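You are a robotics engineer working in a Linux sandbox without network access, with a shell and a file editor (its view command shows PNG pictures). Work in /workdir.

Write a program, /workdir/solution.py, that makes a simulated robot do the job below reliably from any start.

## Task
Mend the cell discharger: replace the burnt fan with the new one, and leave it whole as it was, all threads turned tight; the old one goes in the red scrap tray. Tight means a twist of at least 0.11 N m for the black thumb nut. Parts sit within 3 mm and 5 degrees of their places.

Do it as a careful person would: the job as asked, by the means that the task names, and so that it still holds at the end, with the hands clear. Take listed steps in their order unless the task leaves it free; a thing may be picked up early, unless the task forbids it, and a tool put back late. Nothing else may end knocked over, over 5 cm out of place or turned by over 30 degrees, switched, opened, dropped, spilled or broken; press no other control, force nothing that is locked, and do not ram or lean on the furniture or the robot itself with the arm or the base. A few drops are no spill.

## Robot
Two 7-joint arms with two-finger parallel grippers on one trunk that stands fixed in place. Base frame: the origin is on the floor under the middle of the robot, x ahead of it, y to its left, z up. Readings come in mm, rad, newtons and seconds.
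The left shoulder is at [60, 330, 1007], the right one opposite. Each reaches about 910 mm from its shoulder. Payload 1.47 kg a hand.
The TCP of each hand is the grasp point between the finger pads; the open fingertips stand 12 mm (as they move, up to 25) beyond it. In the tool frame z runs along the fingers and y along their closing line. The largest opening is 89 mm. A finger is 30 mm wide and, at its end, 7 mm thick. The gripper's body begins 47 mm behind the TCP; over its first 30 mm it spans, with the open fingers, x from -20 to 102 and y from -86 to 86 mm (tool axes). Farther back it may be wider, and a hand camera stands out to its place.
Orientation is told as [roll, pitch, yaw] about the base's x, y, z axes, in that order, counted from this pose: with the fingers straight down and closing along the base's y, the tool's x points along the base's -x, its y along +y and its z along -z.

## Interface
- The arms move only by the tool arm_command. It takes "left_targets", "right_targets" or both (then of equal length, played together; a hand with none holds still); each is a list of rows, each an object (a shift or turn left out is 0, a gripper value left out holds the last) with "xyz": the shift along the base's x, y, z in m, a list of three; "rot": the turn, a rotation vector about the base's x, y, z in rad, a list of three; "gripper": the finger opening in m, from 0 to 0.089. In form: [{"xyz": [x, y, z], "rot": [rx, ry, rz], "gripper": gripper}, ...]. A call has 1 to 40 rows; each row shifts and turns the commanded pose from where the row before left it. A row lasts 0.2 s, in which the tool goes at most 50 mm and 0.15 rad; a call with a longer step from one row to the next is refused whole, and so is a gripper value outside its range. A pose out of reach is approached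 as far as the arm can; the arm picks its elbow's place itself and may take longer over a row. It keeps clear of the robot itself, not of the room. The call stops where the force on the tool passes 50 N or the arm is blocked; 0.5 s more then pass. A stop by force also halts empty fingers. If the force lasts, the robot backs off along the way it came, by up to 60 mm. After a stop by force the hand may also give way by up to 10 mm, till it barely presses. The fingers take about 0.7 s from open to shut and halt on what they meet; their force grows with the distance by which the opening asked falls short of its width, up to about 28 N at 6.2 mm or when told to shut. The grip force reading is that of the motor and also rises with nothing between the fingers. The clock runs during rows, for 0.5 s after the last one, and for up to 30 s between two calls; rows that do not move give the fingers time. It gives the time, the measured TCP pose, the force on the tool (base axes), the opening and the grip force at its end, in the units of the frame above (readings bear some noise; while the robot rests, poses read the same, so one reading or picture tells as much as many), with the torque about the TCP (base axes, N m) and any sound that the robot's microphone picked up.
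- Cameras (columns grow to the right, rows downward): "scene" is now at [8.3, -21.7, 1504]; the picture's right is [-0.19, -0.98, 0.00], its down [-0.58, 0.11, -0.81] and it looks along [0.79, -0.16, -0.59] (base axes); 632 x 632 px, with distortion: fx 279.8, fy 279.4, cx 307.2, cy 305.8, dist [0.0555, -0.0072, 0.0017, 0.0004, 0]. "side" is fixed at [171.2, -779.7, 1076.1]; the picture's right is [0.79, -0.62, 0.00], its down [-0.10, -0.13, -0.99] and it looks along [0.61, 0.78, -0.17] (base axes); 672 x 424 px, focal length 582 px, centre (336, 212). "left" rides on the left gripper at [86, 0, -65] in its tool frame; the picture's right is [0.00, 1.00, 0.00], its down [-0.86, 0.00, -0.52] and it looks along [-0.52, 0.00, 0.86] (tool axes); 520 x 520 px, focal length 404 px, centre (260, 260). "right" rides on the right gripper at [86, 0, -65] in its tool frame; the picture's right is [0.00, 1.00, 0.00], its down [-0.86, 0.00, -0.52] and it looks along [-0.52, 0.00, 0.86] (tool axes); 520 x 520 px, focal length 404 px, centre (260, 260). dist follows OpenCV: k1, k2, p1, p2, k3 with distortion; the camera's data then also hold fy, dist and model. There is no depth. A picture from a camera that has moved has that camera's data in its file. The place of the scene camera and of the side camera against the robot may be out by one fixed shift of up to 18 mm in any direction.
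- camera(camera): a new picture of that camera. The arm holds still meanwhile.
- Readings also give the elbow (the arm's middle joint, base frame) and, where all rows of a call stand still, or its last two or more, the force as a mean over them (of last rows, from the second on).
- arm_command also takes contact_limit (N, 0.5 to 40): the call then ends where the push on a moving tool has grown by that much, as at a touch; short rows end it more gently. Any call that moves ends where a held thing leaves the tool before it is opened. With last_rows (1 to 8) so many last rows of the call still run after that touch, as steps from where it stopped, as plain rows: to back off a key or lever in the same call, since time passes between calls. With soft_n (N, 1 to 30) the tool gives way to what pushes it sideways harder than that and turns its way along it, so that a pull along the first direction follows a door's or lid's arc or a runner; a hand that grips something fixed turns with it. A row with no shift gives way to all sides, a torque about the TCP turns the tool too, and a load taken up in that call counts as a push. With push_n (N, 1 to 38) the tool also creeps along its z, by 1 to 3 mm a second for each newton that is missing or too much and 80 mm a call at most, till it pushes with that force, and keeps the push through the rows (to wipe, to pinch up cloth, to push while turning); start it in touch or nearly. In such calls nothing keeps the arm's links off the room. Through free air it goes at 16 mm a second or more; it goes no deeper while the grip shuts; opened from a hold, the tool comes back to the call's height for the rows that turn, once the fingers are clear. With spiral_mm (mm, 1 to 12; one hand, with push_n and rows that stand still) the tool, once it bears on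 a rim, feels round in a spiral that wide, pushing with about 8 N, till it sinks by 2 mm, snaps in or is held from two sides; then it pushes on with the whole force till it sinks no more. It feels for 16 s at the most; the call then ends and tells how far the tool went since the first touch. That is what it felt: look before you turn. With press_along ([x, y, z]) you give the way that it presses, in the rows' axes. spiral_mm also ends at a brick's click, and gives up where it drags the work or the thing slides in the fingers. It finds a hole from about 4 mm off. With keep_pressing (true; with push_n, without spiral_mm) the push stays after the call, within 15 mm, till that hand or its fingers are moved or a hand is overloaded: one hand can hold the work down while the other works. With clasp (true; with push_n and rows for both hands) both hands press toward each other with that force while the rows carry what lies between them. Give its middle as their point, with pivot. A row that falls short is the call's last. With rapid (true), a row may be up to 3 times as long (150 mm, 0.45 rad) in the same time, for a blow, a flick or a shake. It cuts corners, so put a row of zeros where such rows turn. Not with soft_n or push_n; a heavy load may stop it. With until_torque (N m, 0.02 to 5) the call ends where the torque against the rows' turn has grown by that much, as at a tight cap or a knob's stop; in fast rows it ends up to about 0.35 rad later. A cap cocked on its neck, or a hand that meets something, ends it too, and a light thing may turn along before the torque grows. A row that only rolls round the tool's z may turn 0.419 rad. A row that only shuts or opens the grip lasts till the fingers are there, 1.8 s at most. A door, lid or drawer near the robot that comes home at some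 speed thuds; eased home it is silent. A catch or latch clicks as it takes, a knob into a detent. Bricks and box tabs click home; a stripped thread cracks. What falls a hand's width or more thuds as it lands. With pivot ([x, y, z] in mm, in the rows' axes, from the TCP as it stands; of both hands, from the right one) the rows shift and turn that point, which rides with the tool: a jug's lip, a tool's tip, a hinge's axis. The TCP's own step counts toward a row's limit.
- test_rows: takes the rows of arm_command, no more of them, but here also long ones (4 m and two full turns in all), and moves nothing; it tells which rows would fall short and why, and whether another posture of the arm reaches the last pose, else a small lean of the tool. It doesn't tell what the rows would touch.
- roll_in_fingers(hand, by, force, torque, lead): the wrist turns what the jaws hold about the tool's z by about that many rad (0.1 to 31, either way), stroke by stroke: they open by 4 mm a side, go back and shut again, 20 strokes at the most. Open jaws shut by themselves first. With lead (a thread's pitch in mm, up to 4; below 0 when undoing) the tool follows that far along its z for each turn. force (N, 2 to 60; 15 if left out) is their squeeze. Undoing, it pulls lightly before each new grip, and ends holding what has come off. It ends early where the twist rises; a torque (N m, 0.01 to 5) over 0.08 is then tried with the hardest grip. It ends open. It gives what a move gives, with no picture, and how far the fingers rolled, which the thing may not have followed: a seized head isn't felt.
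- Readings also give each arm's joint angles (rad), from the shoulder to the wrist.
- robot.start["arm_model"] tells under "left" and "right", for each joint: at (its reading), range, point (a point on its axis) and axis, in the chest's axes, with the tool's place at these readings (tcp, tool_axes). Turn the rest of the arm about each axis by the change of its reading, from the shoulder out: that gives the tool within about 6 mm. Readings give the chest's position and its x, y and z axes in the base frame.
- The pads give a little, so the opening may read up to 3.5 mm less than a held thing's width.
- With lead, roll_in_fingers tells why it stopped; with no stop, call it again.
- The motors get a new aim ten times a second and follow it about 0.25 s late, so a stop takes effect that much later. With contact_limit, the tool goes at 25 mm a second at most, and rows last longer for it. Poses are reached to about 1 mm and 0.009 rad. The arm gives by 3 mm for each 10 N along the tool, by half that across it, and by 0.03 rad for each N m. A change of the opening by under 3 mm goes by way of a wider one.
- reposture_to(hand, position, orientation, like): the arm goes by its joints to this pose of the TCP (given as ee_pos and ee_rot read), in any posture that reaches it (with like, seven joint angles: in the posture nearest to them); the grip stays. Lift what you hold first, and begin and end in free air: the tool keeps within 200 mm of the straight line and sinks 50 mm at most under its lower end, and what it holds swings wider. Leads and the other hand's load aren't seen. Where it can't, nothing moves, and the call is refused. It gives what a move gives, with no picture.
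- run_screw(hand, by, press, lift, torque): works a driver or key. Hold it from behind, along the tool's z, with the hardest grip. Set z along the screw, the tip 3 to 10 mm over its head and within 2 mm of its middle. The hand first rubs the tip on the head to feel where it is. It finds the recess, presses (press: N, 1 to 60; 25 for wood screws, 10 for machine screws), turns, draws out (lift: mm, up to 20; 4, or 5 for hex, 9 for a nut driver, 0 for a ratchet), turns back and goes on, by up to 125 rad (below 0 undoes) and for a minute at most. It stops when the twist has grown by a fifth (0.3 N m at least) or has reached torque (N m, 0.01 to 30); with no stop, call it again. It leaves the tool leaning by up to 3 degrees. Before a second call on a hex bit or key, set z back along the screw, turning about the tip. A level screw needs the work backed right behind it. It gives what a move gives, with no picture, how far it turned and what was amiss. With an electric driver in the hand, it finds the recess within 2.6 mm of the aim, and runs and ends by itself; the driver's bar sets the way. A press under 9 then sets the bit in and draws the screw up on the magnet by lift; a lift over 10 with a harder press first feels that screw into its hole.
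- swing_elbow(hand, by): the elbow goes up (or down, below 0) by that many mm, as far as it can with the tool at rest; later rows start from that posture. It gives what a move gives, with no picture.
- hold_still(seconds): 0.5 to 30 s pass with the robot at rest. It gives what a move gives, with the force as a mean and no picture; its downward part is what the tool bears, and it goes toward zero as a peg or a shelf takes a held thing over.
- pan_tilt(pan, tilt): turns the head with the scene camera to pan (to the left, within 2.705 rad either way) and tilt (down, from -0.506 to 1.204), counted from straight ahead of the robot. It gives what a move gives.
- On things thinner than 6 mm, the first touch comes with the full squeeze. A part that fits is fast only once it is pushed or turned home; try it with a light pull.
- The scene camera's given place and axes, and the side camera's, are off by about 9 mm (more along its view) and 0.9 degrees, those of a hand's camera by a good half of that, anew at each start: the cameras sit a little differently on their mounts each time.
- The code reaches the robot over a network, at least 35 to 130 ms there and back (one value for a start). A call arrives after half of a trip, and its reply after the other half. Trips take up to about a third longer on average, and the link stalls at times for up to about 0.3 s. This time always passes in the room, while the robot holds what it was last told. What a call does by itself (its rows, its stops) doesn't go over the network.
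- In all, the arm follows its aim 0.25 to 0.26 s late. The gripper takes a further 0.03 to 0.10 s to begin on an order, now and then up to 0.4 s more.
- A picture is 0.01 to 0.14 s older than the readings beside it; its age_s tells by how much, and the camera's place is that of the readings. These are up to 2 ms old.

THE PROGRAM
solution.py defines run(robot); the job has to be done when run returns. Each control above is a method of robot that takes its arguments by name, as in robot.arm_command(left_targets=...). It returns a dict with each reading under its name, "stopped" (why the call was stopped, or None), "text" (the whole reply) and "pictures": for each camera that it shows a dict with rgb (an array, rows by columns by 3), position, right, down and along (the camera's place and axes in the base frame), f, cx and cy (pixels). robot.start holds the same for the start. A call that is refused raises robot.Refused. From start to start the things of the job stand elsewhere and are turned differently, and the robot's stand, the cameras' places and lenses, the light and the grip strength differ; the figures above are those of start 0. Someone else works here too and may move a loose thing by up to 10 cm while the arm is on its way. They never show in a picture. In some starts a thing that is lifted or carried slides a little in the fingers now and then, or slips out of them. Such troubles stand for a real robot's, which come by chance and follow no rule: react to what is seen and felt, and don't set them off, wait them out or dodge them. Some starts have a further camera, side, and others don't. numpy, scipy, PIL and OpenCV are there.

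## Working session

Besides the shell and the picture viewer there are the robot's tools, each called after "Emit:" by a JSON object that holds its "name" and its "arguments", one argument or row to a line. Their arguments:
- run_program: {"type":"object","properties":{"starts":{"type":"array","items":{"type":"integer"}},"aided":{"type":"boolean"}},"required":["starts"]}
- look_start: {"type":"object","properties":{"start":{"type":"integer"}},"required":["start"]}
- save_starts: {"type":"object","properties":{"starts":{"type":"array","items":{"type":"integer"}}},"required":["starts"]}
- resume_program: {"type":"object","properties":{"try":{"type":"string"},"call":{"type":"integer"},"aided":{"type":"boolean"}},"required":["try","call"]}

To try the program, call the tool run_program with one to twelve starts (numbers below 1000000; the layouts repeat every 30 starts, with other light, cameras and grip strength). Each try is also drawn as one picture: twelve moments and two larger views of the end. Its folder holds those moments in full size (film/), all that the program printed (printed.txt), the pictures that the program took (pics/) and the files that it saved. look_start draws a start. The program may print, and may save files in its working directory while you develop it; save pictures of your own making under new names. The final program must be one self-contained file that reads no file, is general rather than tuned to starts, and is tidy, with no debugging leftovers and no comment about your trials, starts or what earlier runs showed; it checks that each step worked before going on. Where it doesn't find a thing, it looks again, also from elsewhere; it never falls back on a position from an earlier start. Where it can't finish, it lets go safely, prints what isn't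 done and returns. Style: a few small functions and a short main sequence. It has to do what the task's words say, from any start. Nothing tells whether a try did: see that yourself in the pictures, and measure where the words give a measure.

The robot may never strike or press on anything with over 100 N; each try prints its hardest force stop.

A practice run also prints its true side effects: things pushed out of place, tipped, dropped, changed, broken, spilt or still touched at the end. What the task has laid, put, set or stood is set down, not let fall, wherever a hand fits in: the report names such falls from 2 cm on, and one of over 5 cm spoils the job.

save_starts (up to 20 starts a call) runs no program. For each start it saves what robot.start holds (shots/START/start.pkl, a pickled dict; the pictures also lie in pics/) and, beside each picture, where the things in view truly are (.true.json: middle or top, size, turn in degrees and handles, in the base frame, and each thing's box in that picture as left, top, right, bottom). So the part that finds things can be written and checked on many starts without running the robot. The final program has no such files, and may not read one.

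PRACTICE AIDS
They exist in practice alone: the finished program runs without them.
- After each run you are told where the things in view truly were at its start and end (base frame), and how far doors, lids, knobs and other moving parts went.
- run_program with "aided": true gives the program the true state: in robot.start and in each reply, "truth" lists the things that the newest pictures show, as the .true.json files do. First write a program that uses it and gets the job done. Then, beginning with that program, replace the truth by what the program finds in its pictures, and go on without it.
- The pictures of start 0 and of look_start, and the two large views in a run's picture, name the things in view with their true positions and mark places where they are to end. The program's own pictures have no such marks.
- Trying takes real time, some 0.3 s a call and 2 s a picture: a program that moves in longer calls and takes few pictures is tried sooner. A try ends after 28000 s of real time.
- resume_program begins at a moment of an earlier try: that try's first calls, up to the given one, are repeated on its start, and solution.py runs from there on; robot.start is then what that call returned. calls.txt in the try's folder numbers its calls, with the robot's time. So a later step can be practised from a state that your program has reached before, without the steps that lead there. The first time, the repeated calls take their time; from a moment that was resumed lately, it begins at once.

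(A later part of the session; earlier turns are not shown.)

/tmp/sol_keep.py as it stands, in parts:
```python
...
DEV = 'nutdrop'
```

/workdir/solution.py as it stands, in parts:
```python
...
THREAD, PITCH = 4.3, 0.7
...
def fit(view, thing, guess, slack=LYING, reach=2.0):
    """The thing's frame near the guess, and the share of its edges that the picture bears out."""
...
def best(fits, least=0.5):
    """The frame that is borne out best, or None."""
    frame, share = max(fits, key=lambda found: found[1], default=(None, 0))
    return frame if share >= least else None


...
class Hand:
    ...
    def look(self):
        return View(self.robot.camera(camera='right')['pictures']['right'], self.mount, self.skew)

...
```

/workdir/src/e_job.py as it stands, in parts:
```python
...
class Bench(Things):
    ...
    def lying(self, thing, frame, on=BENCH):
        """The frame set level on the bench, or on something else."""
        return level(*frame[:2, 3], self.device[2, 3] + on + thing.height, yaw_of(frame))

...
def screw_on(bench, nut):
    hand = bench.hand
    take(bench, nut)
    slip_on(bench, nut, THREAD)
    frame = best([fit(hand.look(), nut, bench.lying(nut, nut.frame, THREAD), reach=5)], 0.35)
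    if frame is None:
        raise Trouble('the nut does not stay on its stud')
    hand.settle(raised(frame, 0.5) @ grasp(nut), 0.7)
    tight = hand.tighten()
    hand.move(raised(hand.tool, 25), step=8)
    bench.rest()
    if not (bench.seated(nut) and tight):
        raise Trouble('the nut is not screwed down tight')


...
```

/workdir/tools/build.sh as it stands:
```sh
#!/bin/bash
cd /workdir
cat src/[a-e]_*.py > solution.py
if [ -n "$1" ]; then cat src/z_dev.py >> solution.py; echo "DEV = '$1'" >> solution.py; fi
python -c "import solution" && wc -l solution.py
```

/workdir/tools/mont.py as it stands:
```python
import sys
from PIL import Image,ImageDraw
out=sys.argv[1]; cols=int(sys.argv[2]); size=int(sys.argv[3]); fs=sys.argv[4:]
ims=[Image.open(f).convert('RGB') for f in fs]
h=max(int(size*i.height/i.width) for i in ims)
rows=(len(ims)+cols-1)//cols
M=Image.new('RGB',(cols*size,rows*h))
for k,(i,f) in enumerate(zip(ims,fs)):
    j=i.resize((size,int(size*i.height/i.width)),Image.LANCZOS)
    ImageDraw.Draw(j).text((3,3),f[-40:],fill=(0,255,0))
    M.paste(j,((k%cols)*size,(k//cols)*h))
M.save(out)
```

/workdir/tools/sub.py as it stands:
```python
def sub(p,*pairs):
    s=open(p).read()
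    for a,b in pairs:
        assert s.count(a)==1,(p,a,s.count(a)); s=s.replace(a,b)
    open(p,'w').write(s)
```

```bash
cd /workdir && python - <<'E'
import sys; sys.path.insert(0,'tools')
from sub import sub
sub('src/e_job.py',
("""    frame = best([fit(hand.look(), nut, bench.lying(nut, nut.frame, THREAD), reach=5)], 0.35)
""",
"""    view, guesses = hand.look(), (nut.frame, bench.device @ nut.seat)
    frame = best([fit(view, nut, bench.lying(nut, at, THREAD), reach=5) for at in guesses], 0.4)
"""))
E
sed -n '/^def slip_on/,/^def persist/p' src/e_job.py; tools/build.sh && awk 'length>105' solution.py | wc -l; grep -c "DEV\b" solution.py; cp solution.py final_039.py; md5sum solution.py
```

```text
def slip_on(bench, part, short=0.0):
    """Lowers the held part over the studs, to `short` mm above its seat, and lets go."""
    hand = bench.hand
    if not hand.check_hold(bench.over_stack()):
        raise Trouble(f'the {part.name} sits askew in the fingers')
    seat = raised(bench.device @ part.seat, short)
    over = raised(seat, STUD_TOP + 3 + part.height - part.seat[2, 3] - short)
    hand.move(over @ inv(hand.hold))
    hand.settle(over @ inv(hand.hold), 0.45)
    hand.move(raised(seat, -2) @ inv(hand.hold), step=1.5, touch=3)
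    for press in ({'push_n': 4}, {'push_n': 8, 'spiral_mm': 3}):  # the arm springs back from a touch
        hand.call('arm_command', right_targets=[STILL] * 5, **press)
        if hand.check_hold(hand.look()) and -2.5 < hand.above(seat @ inv(hand.hold)) < 1.3:
            return hand.open(part.width + 12)
    way_back = 3, 3, 3, 3, 3, -hand.above(over @ inv(hand.hold))
    if all(map(hand.lift, way_back)):  # what withstands this pull is on after all
        raise Trouble(f'the {part.name} does not go onto the studs')


def put_on(bench, part):
    take(bench, part)
    slip_on(bench, part)
    bench.hand.move(raised(bench.hand.tool, 30), step=8)
    if not bench.seated(part):
        raise Trouble(f'the {part.name} does not sit in its place')


def screw_on(bench, nut):
    hand = bench.hand
    take(bench, nut)
    slip_on(bench, nut, THREAD)
    view, guesses = hand.look(), (nut.frame, bench.device @ nut.seat)
    frame = best([fit(view, nut, bench.lying(nut, at, THREAD), reach=5) for at in guesses], 0.4)
    if frame is None:
        raise Trouble('the nut does not stay on its stud')
    hand.settle(raised(frame, 0.5) @ grasp(nut), 0.7)
    tight = hand.tighten()
    hand.move(raised(hand.tool, 25), step=8)
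    bench.rest()
    if not (bench.seated(nut) and tight):
        raise Trouble('the nut is not screwed down tight')


def persist(bench, step, *parts):
1049 solution.py
0
0
c8cb8718a4e48e04ac38381b44ecdd86  solution.py
```

Emit:
{"name": "run_program", "arguments": {
  "starts": [602,603,604,605,606,607,608,609,610,611,612,623],
  "aided": false
}}

```text
start 602: the program ran to its end; ended at 1280 s after 394 calls; force stops 0; side effects: none; picture: runs/039_start602/film.png
truly, at the start (base frame, mm): cell discharger middle [654.0, -237.0, 798.0], turned -78.0 degrees; new fan middle [781.0, -230.0, 750.0], turned -105.0 degrees; dust filter middle [659.0, -262.0, 836.0], turned -78.0 degrees; fan guard middle [659.0, -262.0, 844.0], turned -78.0 degrees; black thumb nut middle [636.0, -246.0, 855.0], turned -78.0 degrees; black thumb nut middle [683.0, -277.0, 855.0], turned -78.0 degrees; burnt fan middle [659.0, -262.0, 822.0], turned -78.0 degrees; scrap top [673.0, 1.0, 744.0], turned -96.0 degrees; red scrap tray middle [673.0, 1.0, 754.0], turned -96.0 degrees
truly, at the end (base frame, mm): cell discharger middle [653.0, -239.0, 798.0], turned -79.0 degrees; new fan middle [657.0, -264.0, 822.0], turned -79.0 degrees; dust filter middle [658.0, -264.0, 836.0], turned -79.0 degrees; fan guard middle [658.0, -264.0, 844.0], turned -79.0 degrees; black thumb nut middle [634.0, -248.0, 855.0], turned -106.0 degrees; black thumb nut middle [681.0, -280.0, 855.0], turned -109.0 degrees; burnt fan middle [675.0, 2.0, 754.0], turned -61.0 degrees; scrap top [673.0, 1.0, 744.0], turned -96.0 degrees; red scrap tray middle [673.0, 1.0, 754.0], turned -96.0 degrees; discharger leaflet middle [949.0, -367.0, 873.0], turned -90.0 degrees

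start 603: the program ran to its end; ended at 1217 s after 378 calls; force stops 0; side effects: none; picture: runs/039_start603/film.png
truly, at the start (base frame, mm): cell discharger middle [691.0, -112.0, 798.0], turned -94.0 degrees; new fan middle [575.0, -117.0, 750.0], turned 26.0 degrees; dust filter middle [689.0, -136.0, 836.0], turned -94.0 degrees; fan guard middle [689.0, -136.0, 844.0], turned -94.0 degrees; black thumb nut middle [670.0, -115.0, 855.0], turned -94.0 degrees; black thumb nut middle [707.0, -158.0, 855.0], turned -94.0 degrees; burnt fan middle [689.0, -136.0, 822.0], turned -94.0 degrees; scrap top [685.0, 101.0, 744.0], turned -84.0 degrees
truly, at the end (base frame, mm): cell discharger middle [689.0, -112.0, 798.0], turned -91.0 degrees; new fan middle [688.0, -137.0, 822.0], turned -91.0 degrees; dust filter middle [688.0, -137.0, 836.0], turned -91.0 degrees; fan guard middle [688.0, -137.0, 844.0], turned -91.0 degrees; black thumb nut middle [669.0, -116.0, 855.0], turned -13.0 degrees; black thumb nut middle [708.0, -157.0, 855.0], turned 52.0 degrees; burnt fan middle [688.0, 103.0, 754.0], turned -55.0 degrees; scrap top [685.0, 101.0, 744.0], turned -84.0 degrees; discharger leaflet middle [901.0, -319.0, 873.0], turned -90.0 degrees

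start 604: the program ran to its end; ended at 1232 s after 371 calls; force stops 0; side effects: none; picture: runs/039_start604/film.png
truly, at the start (base frame, mm): cell discharger middle [698.0, -203.0, 798.0], turned -92.0 degrees; new fan middle [565.0, -313.0, 750.0], turned 62.0 degrees; dust filter middle [698.0, -228.0, 836.0], turned -92.0 degrees; fan guard middle [698.0, -228.0, 844.0], turned -92.0 degrees; black thumb nut middle [678.0, -207.0, 855.0], turned -92.0 degrees; black thumb nut middle [717.0, -248.0, 855.0], turned -92.0 degrees; burnt fan middle [698.0, -228.0, 822.0], turned -92.0 degrees; scrap top [645.0, 14.0, 744.0], turned -86.0 degrees; red scrap tray middle [645.0, 14.0, 754.0], turned -86.0 degrees
truly, at the end (base frame, mm): cell discharger middle [694.0, -204.0, 798.0], turned -92.0 degrees; new fan middle [693.0, -229.0, 822.0], turned -91.0 degrees; dust filter middle [693.0, -229.0, 836.0], turned -91.0 degrees; fan guard middle [693.0, -229.0, 844.0], turned -91.0 degrees; black thumb nut middle [674.0, -208.0, 855.0], turned 34.0 degrees; black thumb nut middle [713.0, -249.0, 855.0], turned -134.0 degrees; burnt fan middle [648.0, 15.0, 754.0], turned -60.0 degrees; scrap top [645.0, 14.0, 744.0], turned -86.0 degrees; red scrap tray middle [645.0, 14.0, 754.0], turned -86.0 degrees; discharger leaflet middle [899.0, -417.0, 873.0], turned -90.0 degrees; new carbon filter middle [881.0, -136.0, 745.0], turned 20.0 degrees

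start 605: the program ran to its end; ended at 1195 s after 366 calls; force stops 0; side effects: none; picture: runs/039_start605/film.png
truly, at the start (base frame, mm): cell discharger middle [703.0, -254.0, 798.0], turned -76.0 degrees; new fan middle [730.0, -414.0, 750.0], turned 20.0 degrees; dust filter middle [709.0, -278.0, 836.0], turned -76.0 degrees; fan guard middle [709.0, -278.0, 844.0], turned -76.0 degrees; black thumb nut middle [685.0, -264.0, 855.0], turned -76.0 degrees; black thumb nut middle [733.0, -293.0, 855.0], turned -76.0 degrees; burnt fan middle [709.0, -278.0, 822.0], turned -76.0 degrees; scrap top [707.0, -32.0, 744.0], turned -65.0 degrees; red scrap tray middle [707.0, -32.0, 754.0], turned -65.0 degrees
truly, at the end (base frame, mm): cell discharger middle [700.0, -257.0, 798.0], turned -78.0 degrees; new fan middle [706.0, -281.0, 822.0], turned -78.0 degrees; dust filter middle [706.0, -282.0, 836.0], turned -78.0 degrees; fan guard middle [706.0, -282.0, 844.0], turned -78.0 degrees; black thumb nut middle [681.0, -266.0, 855.0], turned -107.0 degrees; black thumb nut middle [729.0, -296.0, 855.0], turned -133.0 degrees; burnt fan middle [709.0, -30.0, 754.0], turned -65.0 degrees; scrap top [707.0, -32.0, 744.0], turned -65.0 degrees; red scrap tray middle [707.0, -32.0, 754.0], turned -65.0 degrees

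start 606: the program ran to its end; ended at 1228 s after 377 calls; force stops 0; side effects: none; picture: runs/039_start606/film.png
truly, at the start (base frame, mm): cell discharger middle [641.0, -77.0, 798.0], turned -106.0 degrees; new fan middle [685.0, -265.0, 750.0], turned -19.0 degrees; dust filter middle [634.0, -101.0, 836.0], turned -106.0 degrees; fan guard middle [634.0, -101.0, 844.0], turned -106.0 degrees; black thumb nut middle [620.0, -76.0, 855.0], turned -106.0 degrees; black thumb nut middle [648.0, -126.0, 855.0], turned -106.0 degrees; burnt fan middle [634.0, -101.0, 822.0], turned -106.0 degrees; scrap top [687.0, 119.0, 744.0], turned -98.0 degrees; yellow banana plug middle [204.0, -613.0, 746.0], turned -90.0 degrees; black banana plug middle [204.0, -653.0, 746.0], turned -90.0 degrees; red banana plug middle [204.0, -693.0, 746.0], turned -90.0 degrees; red scrap tray middle [687.0, 119.0, 754.0], turned -98.0 degrees
truly, at the end (base frame, mm): cell discharger middle [639.0, -78.0, 798.0], turned -106.0 degrees; new fan middle [632.0, -103.0, 822.0], turned -105.0 degrees; dust filter middle [632.0, -103.0, 836.0], turned -106.0 degrees; fan guard middle [632.0, -103.0, 844.0], turned -105.0 degrees; black thumb nut middle [618.0, -78.0, 855.0], turned 38.0 degrees; black thumb nut middle [646.0, -127.0, 855.0], turned -47.0 degrees; burnt fan middle [690.0, 122.0, 754.0], turned -54.0 degrees; scrap top [687.0, 119.0, 744.0], turned -98.0 degrees; discharger leaflet middle [899.0, -317.0, 873.0], turned -90.0 degrees
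take_off: the fan guard left the fingers

start 607: the program ran to its end; ended at 1259 s after 387 calls; force stops 0; side effects: none; picture: runs/039_start607/film.png
truly, at the start (base frame, mm): cell discharger middle [684.0, -139.0, 798.0], turned -86.0 degrees; new fan middle [656.0, -365.0, 750.0], turned -168.0 degrees; dust filter middle [686.0, -164.0, 836.0], turned -86.0 degrees; fan guard middle [686.0, -164.0, 844.0], turned -86.0 degrees; black thumb nut middle [665.0, -146.0, 855.0], turned -86.0 degrees; black thumb nut middle [707.0, -183.0, 855.0], turned -86.0 degrees; burnt fan middle [686.0, -164.0, 822.0], turned -86.0 degrees; scrap top [721.0, 45.0, 744.0], turned -89.0 degrees; red scrap tray middle [721.0, 45.0, 754.0], turned -89.0 degrees
truly, at the end (base frame, mm): cell discharger middle [683.0, -142.0, 798.0], turned -87.0 degrees; new fan middle [685.0, -167.0, 822.0], turned -87.0 degrees; dust filter middle [684.0, -167.0, 836.0], turned -87.0 degrees; fan guard middle [684.0, -167.0, 844.0], turned -87.0 degrees; black thumb nut middle [663.0, -148.0, 855.0], turned -3.0 degrees; black thumb nut middle [705.0, -186.0, 855.0], turned -125.0 degrees; burnt fan middle [723.0, 46.0, 754.0], turned -60.0 degrees; scrap top [721.0, 45.0, 744.0], turned -89.0 degrees; red scrap tray middle [721.0, 45.0, 754.0], turned -89.0 degrees; discharger leaflet middle [949.0, -367.0, 873.0], turned -90.0 degrees
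take_off: the fan guard left the fingers
put_on: the dust filter left the fingers

start 608: the program ran to its end; ended at 1217 s after 400 calls; force stops 0; side effects: none; picture: runs/039_start608/film.png
truly, at the start (base frame, mm): cell discharger middle [694.0, -87.0, 798.0], turned -106.0 degrees; new fan middle [566.0, -83.0, 750.0], turned 122.0 degrees; dust filter middle [687.0, -111.0, 836.0], turned -106.0 degrees; fan guard middle [687.0, -111.0, 844.0], turned -106.0 degrees; black thumb nut middle [674.0, -86.0, 855.0], turned -106.0 degrees; black thumb nut middle [701.0, -136.0, 855.0], turned -106.0 degrees; burnt fan middle [687.0, -111.0, 822.0], turned -106.0 degrees; scrap top [659.0, 105.0, 744.0], turned -72.0 degrees; red scrap tray middle [659.0, 105.0, 754.0], turned -72.0 degrees
truly, at the end (base frame, mm): cell discharger middle [694.0, -88.0, 798.0], turned -106.0 degrees; new fan middle [687.0, -112.0, 822.0], turned -106.0 degrees; dust filter middle [687.0, -112.0, 836.0], turned -106.0 degrees; fan guard middle [687.0, -112.0, 844.0], turned -106.0 degrees; black thumb nut middle [673.0, -87.0, 855.0], turned 27.0 degrees; black thumb nut middle [700.0, -137.0, 855.0], turned -77.0 degrees; burnt fan middle [663.0, 106.0, 754.0], turned -54.0 degrees; scrap top [659.0, 105.0, 744.0], turned -72.0 degrees; discharger leaflet middle [899.0, -317.0, 873.0], turned -90.0 degrees; red scrap tray middle [659.0, 105.0, 754.0], turned -72.0 degrees

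start 609: the program ran to its end; ended at 1298 s after 394 calls; force stops 0; side effects: none; picture: runs/039_start609/film.png
truly, at the start (base frame, mm): cell discharger middle [666.0, -114.0, 798.0], turned -104.0 degrees; new fan middle [751.0, -258.0, 750.0], turned -178.0 degrees; dust filter middle [660.0, -139.0, 836.0], turned -104.0 degrees; fan guard middle [660.0, -139.0, 844.0], turned -104.0 degrees; black thumb nut middle [645.0, -115.0, 855.0], turned -104.0 degrees; black thumb nut middle [675.0, -163.0, 855.0], turned -104.0 degrees; burnt fan middle [660.0, -139.0, 822.0], turned -104.0 degrees; scrap top [636.0, 125.0, 744.0], turned -94.0 degrees; red scrap tray middle [636.0, 125.0, 754.0], turned -94.0 degrees
truly, at the end (base frame, mm): cell discharger middle [660.0, -122.0, 798.0], turned -105.0 degrees; new fan middle [654.0, -146.0, 822.0], turned -105.0 degrees; dust filter middle [654.0, -146.0, 836.0], turned -105.0 degrees; fan guard middle [653.0, -146.0, 844.0], turned -105.0 degrees; black thumb nut middle [639.0, -121.0, 855.0], turned 14.0 degrees; black thumb nut middle [667.0, -170.0, 855.0], turned 28.0 degrees; burnt fan middle [639.0, 126.0, 754.0], turned -52.0 degrees; scrap top [636.0, 125.0, 744.0], turned -94.0 degrees; discharger leaflet middle [899.0, -317.0, 873.0], turned -90.0 degrees
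put_on: the new fan is not as it was seen

start 610: the program ran to its end; ended at 1209 s after 356 calls; force stops 0; side effects: none; picture: runs/039_start610/film.png
truly, at the start (base frame, mm): cell discharger middle [676.0, -41.0, 798.0], turned -113.0 degrees; new fan middle [694.0, -268.0, 750.0], turned -171.0 degrees; dust filter middle [667.0, -64.0, 836.0], turned -113.0 degrees; fan guard middle [667.0, -64.0, 844.0], turned -113.0 degrees; black thumb nut middle [656.0, -37.0, 855.0], turned -113.0 degrees; black thumb nut middle [677.0, -90.0, 855.0], turned -113.0 degrees; burnt fan middle [667.0, -64.0, 822.0], turned -113.0 degrees; scrap top [722.0, 169.0, 744.0], turned -93.0 degrees; black banana plug middle [254.0, -603.0, 746.0], turned -90.0 degrees; red banana plug middle [254.0, -643.0, 746.0], turned -90.0 degrees; yellow banana plug middle [254.0, -563.0, 746.0], turned -90.0 degrees; blue banana plug middle [254.0, -683.0, 746.0], turned -90.0 degrees
truly, at the end (base frame, mm): cell discharger middle [674.0, -44.0, 798.0], turned -114.0 degrees; new fan middle [664.0, -66.0, 822.0], turned -114.0 degrees; dust filter middle [664.0, -67.0, 836.0], turned -114.0 degrees; fan guard middle [664.0, -66.0, 844.0], turned -114.0 degrees; black thumb nut middle [653.0, -40.0, 855.0], turned 39.0 degrees; black thumb nut middle [674.0, -93.0, 855.0], turned 56.0 degrees; burnt fan middle [723.0, 171.0, 754.0], turned -53.0 degrees; scrap top [722.0, 169.0, 744.0], turned -93.0 degrees; discharger leaflet middle [949.0, -267.0, 873.0], turned -90.0 degrees

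start 611: the program ran to its end; ended at 1196 s after 378 calls; force stops 0; side effects: none; picture: runs/039_start611/film.png
truly, at the start (base frame, mm): cell discharger middle [656.0, -98.0, 798.0], turned -91.0 degrees; new fan middle [611.0, -266.0, 750.0], turned 140.0 degrees; dust filter middle [655.0, -123.0, 836.0], turned -91.0 degrees; fan guard middle [655.0, -123.0, 844.0], turned -91.0 degrees; black thumb nut middle [636.0, -102.0, 855.0], turned -91.0 degrees; black thumb nut middle [675.0, -143.0, 855.0], turned -91.0 degrees; burnt fan middle [655.0, -123.0, 822.0], turned -91.0 degrees; scrap top [636.0, 127.0, 744.0], turned -85.0 degrees; red scrap tray middle [636.0, 127.0, 754.0], turned -85.0 degrees
truly, at the end (base frame, mm): cell discharger middle [652.0, -102.0, 798.0], turned -92.0 degrees; new fan middle [652.0, -127.0, 822.0], turned -92.0 degrees; dust filter middle [652.0, -127.0, 836.0], turned -92.0 degrees; fan guard middle [651.0, -128.0, 844.0], turned -92.0 degrees; black thumb nut middle [632.0, -106.0, 855.0], turned 91.0 degrees; black thumb nut middle [670.0, -148.0, 855.0], turned 45.0 degrees; burnt fan middle [637.0, 129.0, 754.0], turned -52.0 degrees; scrap top [636.0, 127.0, 744.0], turned -85.0 degrees; discharger leaflet middle [899.0, -317.0, 873.0], turned -90.0 degrees

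start 612: the program ran to its end; ended at 1199 s after 379 calls; force stops 0; side effects: none; picture: runs/039_start612/film.png
truly, at the start (base frame, mm): cell discharger middle [712.0, -94.0, 798.0], turned -104.0 degrees; new fan middle [694.0, -298.0, 750.0], turned -95.0 degrees; dust filter middle [706.0, -118.0, 836.0], turned -104.0 degrees; fan guard middle [706.0, -118.0, 844.0], turned -104.0 degrees; black thumb nut middle [691.0, -94.0, 855.0], turned -104.0 degrees; black thumb nut middle [720.0, -142.0, 855.0], turned -104.0 degrees; burnt fan middle [706.0, -118.0, 822.0], turned -104.0 degrees; scrap top [758.0, 85.0, 744.0], turned -95.0 degrees; red scrap tray middle [758.0, 85.0, 754.0], turned -95.0 degrees
truly, at the end (base frame, mm): cell discharger middle [710.0, -95.0, 798.0], turned -104.0 degrees; new fan middle [704.0, -119.0, 822.0], turned -104.0 degrees; dust filter middle [704.0, -119.0, 836.0], turned -104.0 degrees; fan guard middle [704.0, -119.0, 844.0], turned -104.0 degrees; black thumb nut middle [689.0, -95.0, 855.0], turned -149.0 degrees; black thumb nut middle [718.0, -143.0, 855.0], turned 22.0 degrees; burnt fan middle [759.0, 86.0, 754.0], turned -59.0 degrees; scrap top [758.0, 85.0, 744.0], turned -95.0 degrees

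start 623: the program ran to its end; ended at 1188 s after 365 calls; force stops 0; side effects: none; picture: runs/039_start623/film.png
truly, at the start (base frame, mm): cell discharger middle [681.0, -144.0, 798.0], turned -66.0 degrees; new fan middle [689.0, -335.0, 750.0], turned -129.0 degrees; dust filter middle [691.0, -167.0, 836.0], turned -66.0 degrees; fan guard middle [691.0, -167.0, 844.0], turned -66.0 degrees; black thumb nut middle [665.0, -157.0, 855.0], turned -66.0 degrees; black thumb nut middle [718.0, -177.0, 855.0], turned -66.0 degrees; burnt fan middle [691.0, -167.0, 822.0], turned -66.0 degrees; scrap top [672.0, 63.0, 744.0], turned -112.0 degrees; red scrap tray middle [672.0, 63.0, 754.0], turned -112.0 degrees
truly, at the end (base frame, mm): cell discharger middle [678.0, -145.0, 798.0], turned -64.0 degrees; new fan middle [689.0, -168.0, 822.0], turned -65.0 degrees; dust filter middle [689.0, -168.0, 836.0], turned -63.0 degrees; fan guard middle [689.0, -168.0, 844.0], turned -64.0 degrees; black thumb nut middle [662.0, -158.0, 855.0], turned -115.0 degrees; black thumb nut middle [716.0, -177.0, 855.0], turned -104.0 degrees; burnt fan middle [674.0, 63.0, 754.0], turned -57.0 degrees; scrap top [672.0, 63.0, 744.0], turned -112.0 degrees; red scrap tray middle [672.0, 63.0, 754.0], turned -112.0 degrees; discharger leaflet middle [949.0, -367.0, 873.0], turned -90.0 degrees
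```

View /workdir/runs/039_start607/film.png

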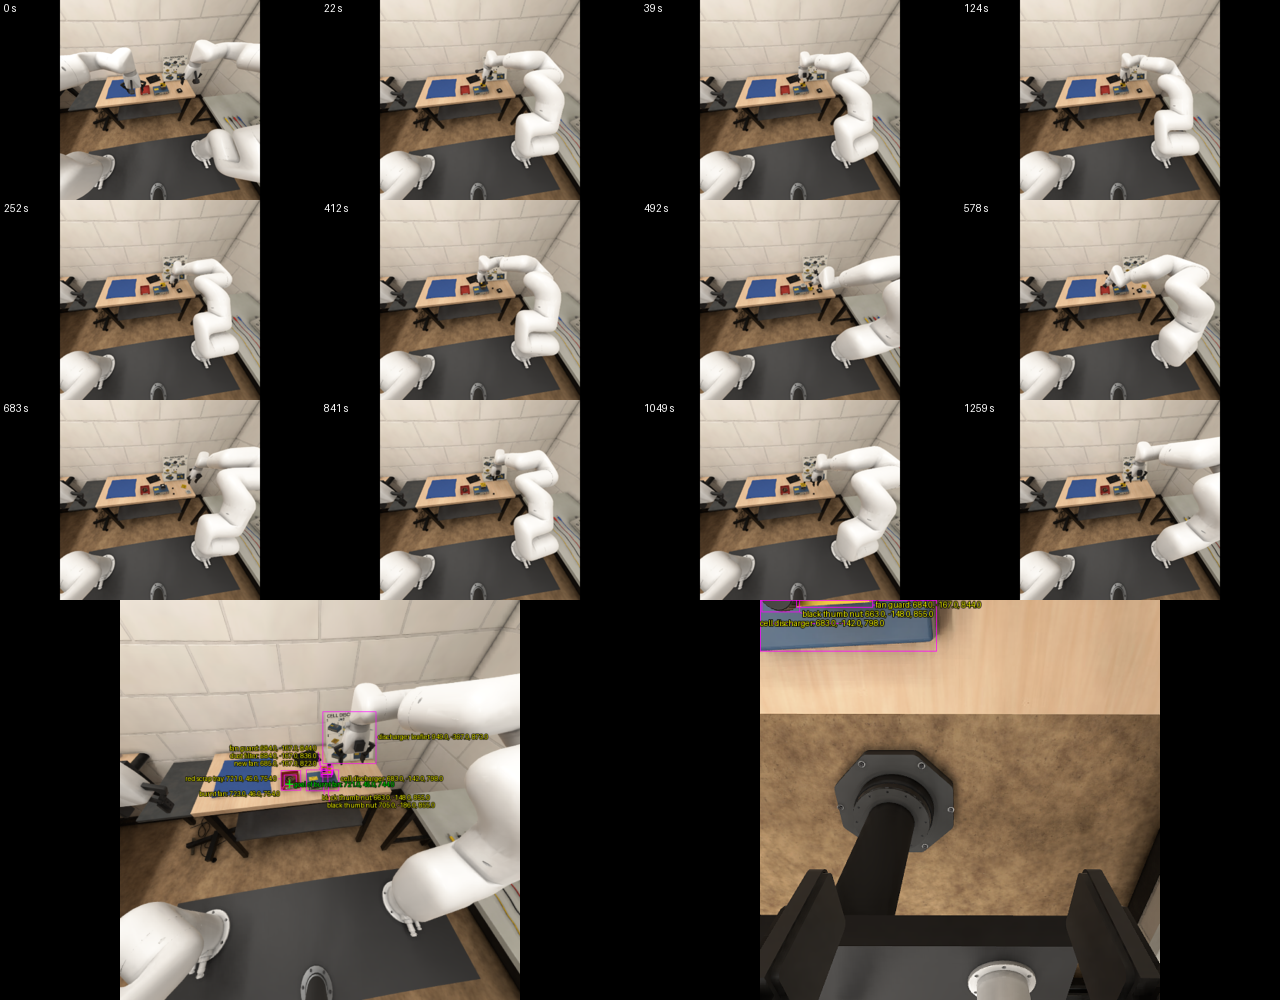

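```bash
cd /workdir && md5sum solution.py runs/039_start6*/solution.py | awk '{print $1}' | sort | uniq -c && grep -c "Not done" runs/039_start*/printed.txt | tr '\n' ' ' && grep -n -E "truth|pickle|imread|imwrite|DEV\b|with open" solution.py | wc -l && python tools/mont.py /tmp/ends.png 4 380 $(for d in runs/039_start*; do ls $d/pics/*_right.png | tail -1; done)
```

```text
     13 c8cb8718a4e48e04ac38381b44ecdd86
runs/039_start602/printed.txt:0 runs/039_start603/printed.txt:0 runs/039_start604/printed.txt:0 runs/039_start605/printed.txt:0 runs/039_start606/printed.txt:0 runs/039_start607/printed.txt:0 runs/039_start608/printed.txt:0 runs/039_start609/printed.txt:0 runs/039_start610/printed.txt:0 runs/039_start611/printed.txt:0 runs/039_start612/printed.txt:0 runs/039_start623/printed.txt:0 0
```

View /tmp/ends.png

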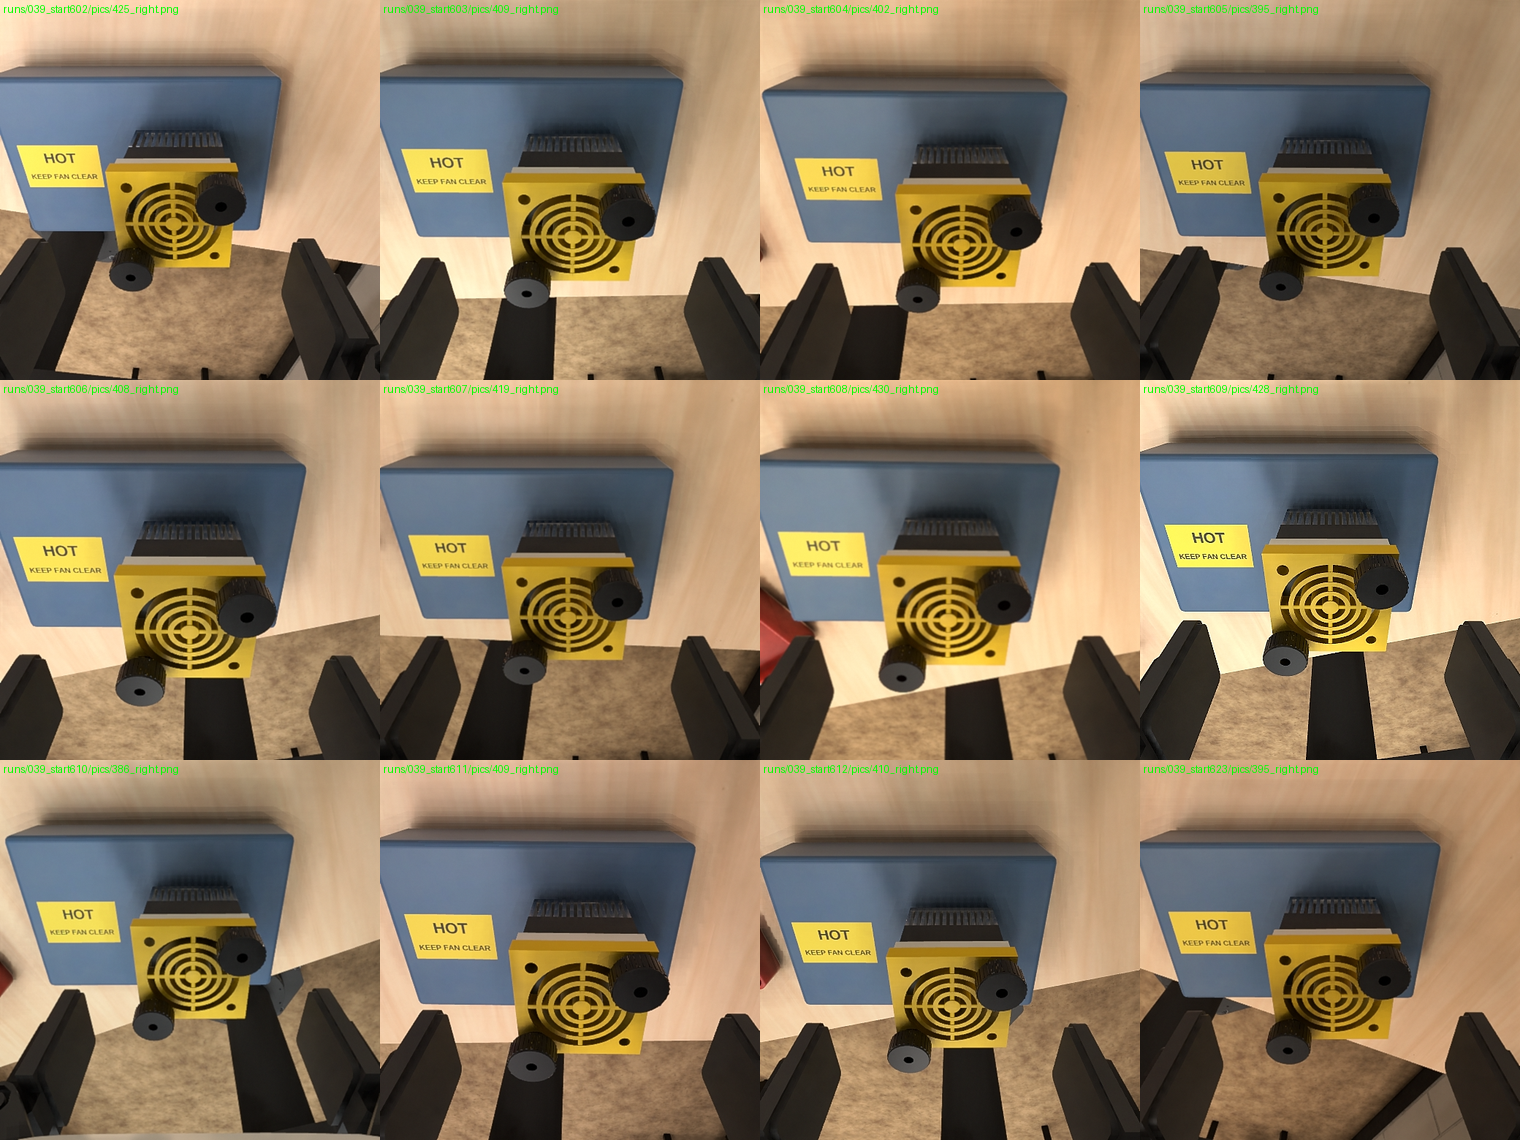

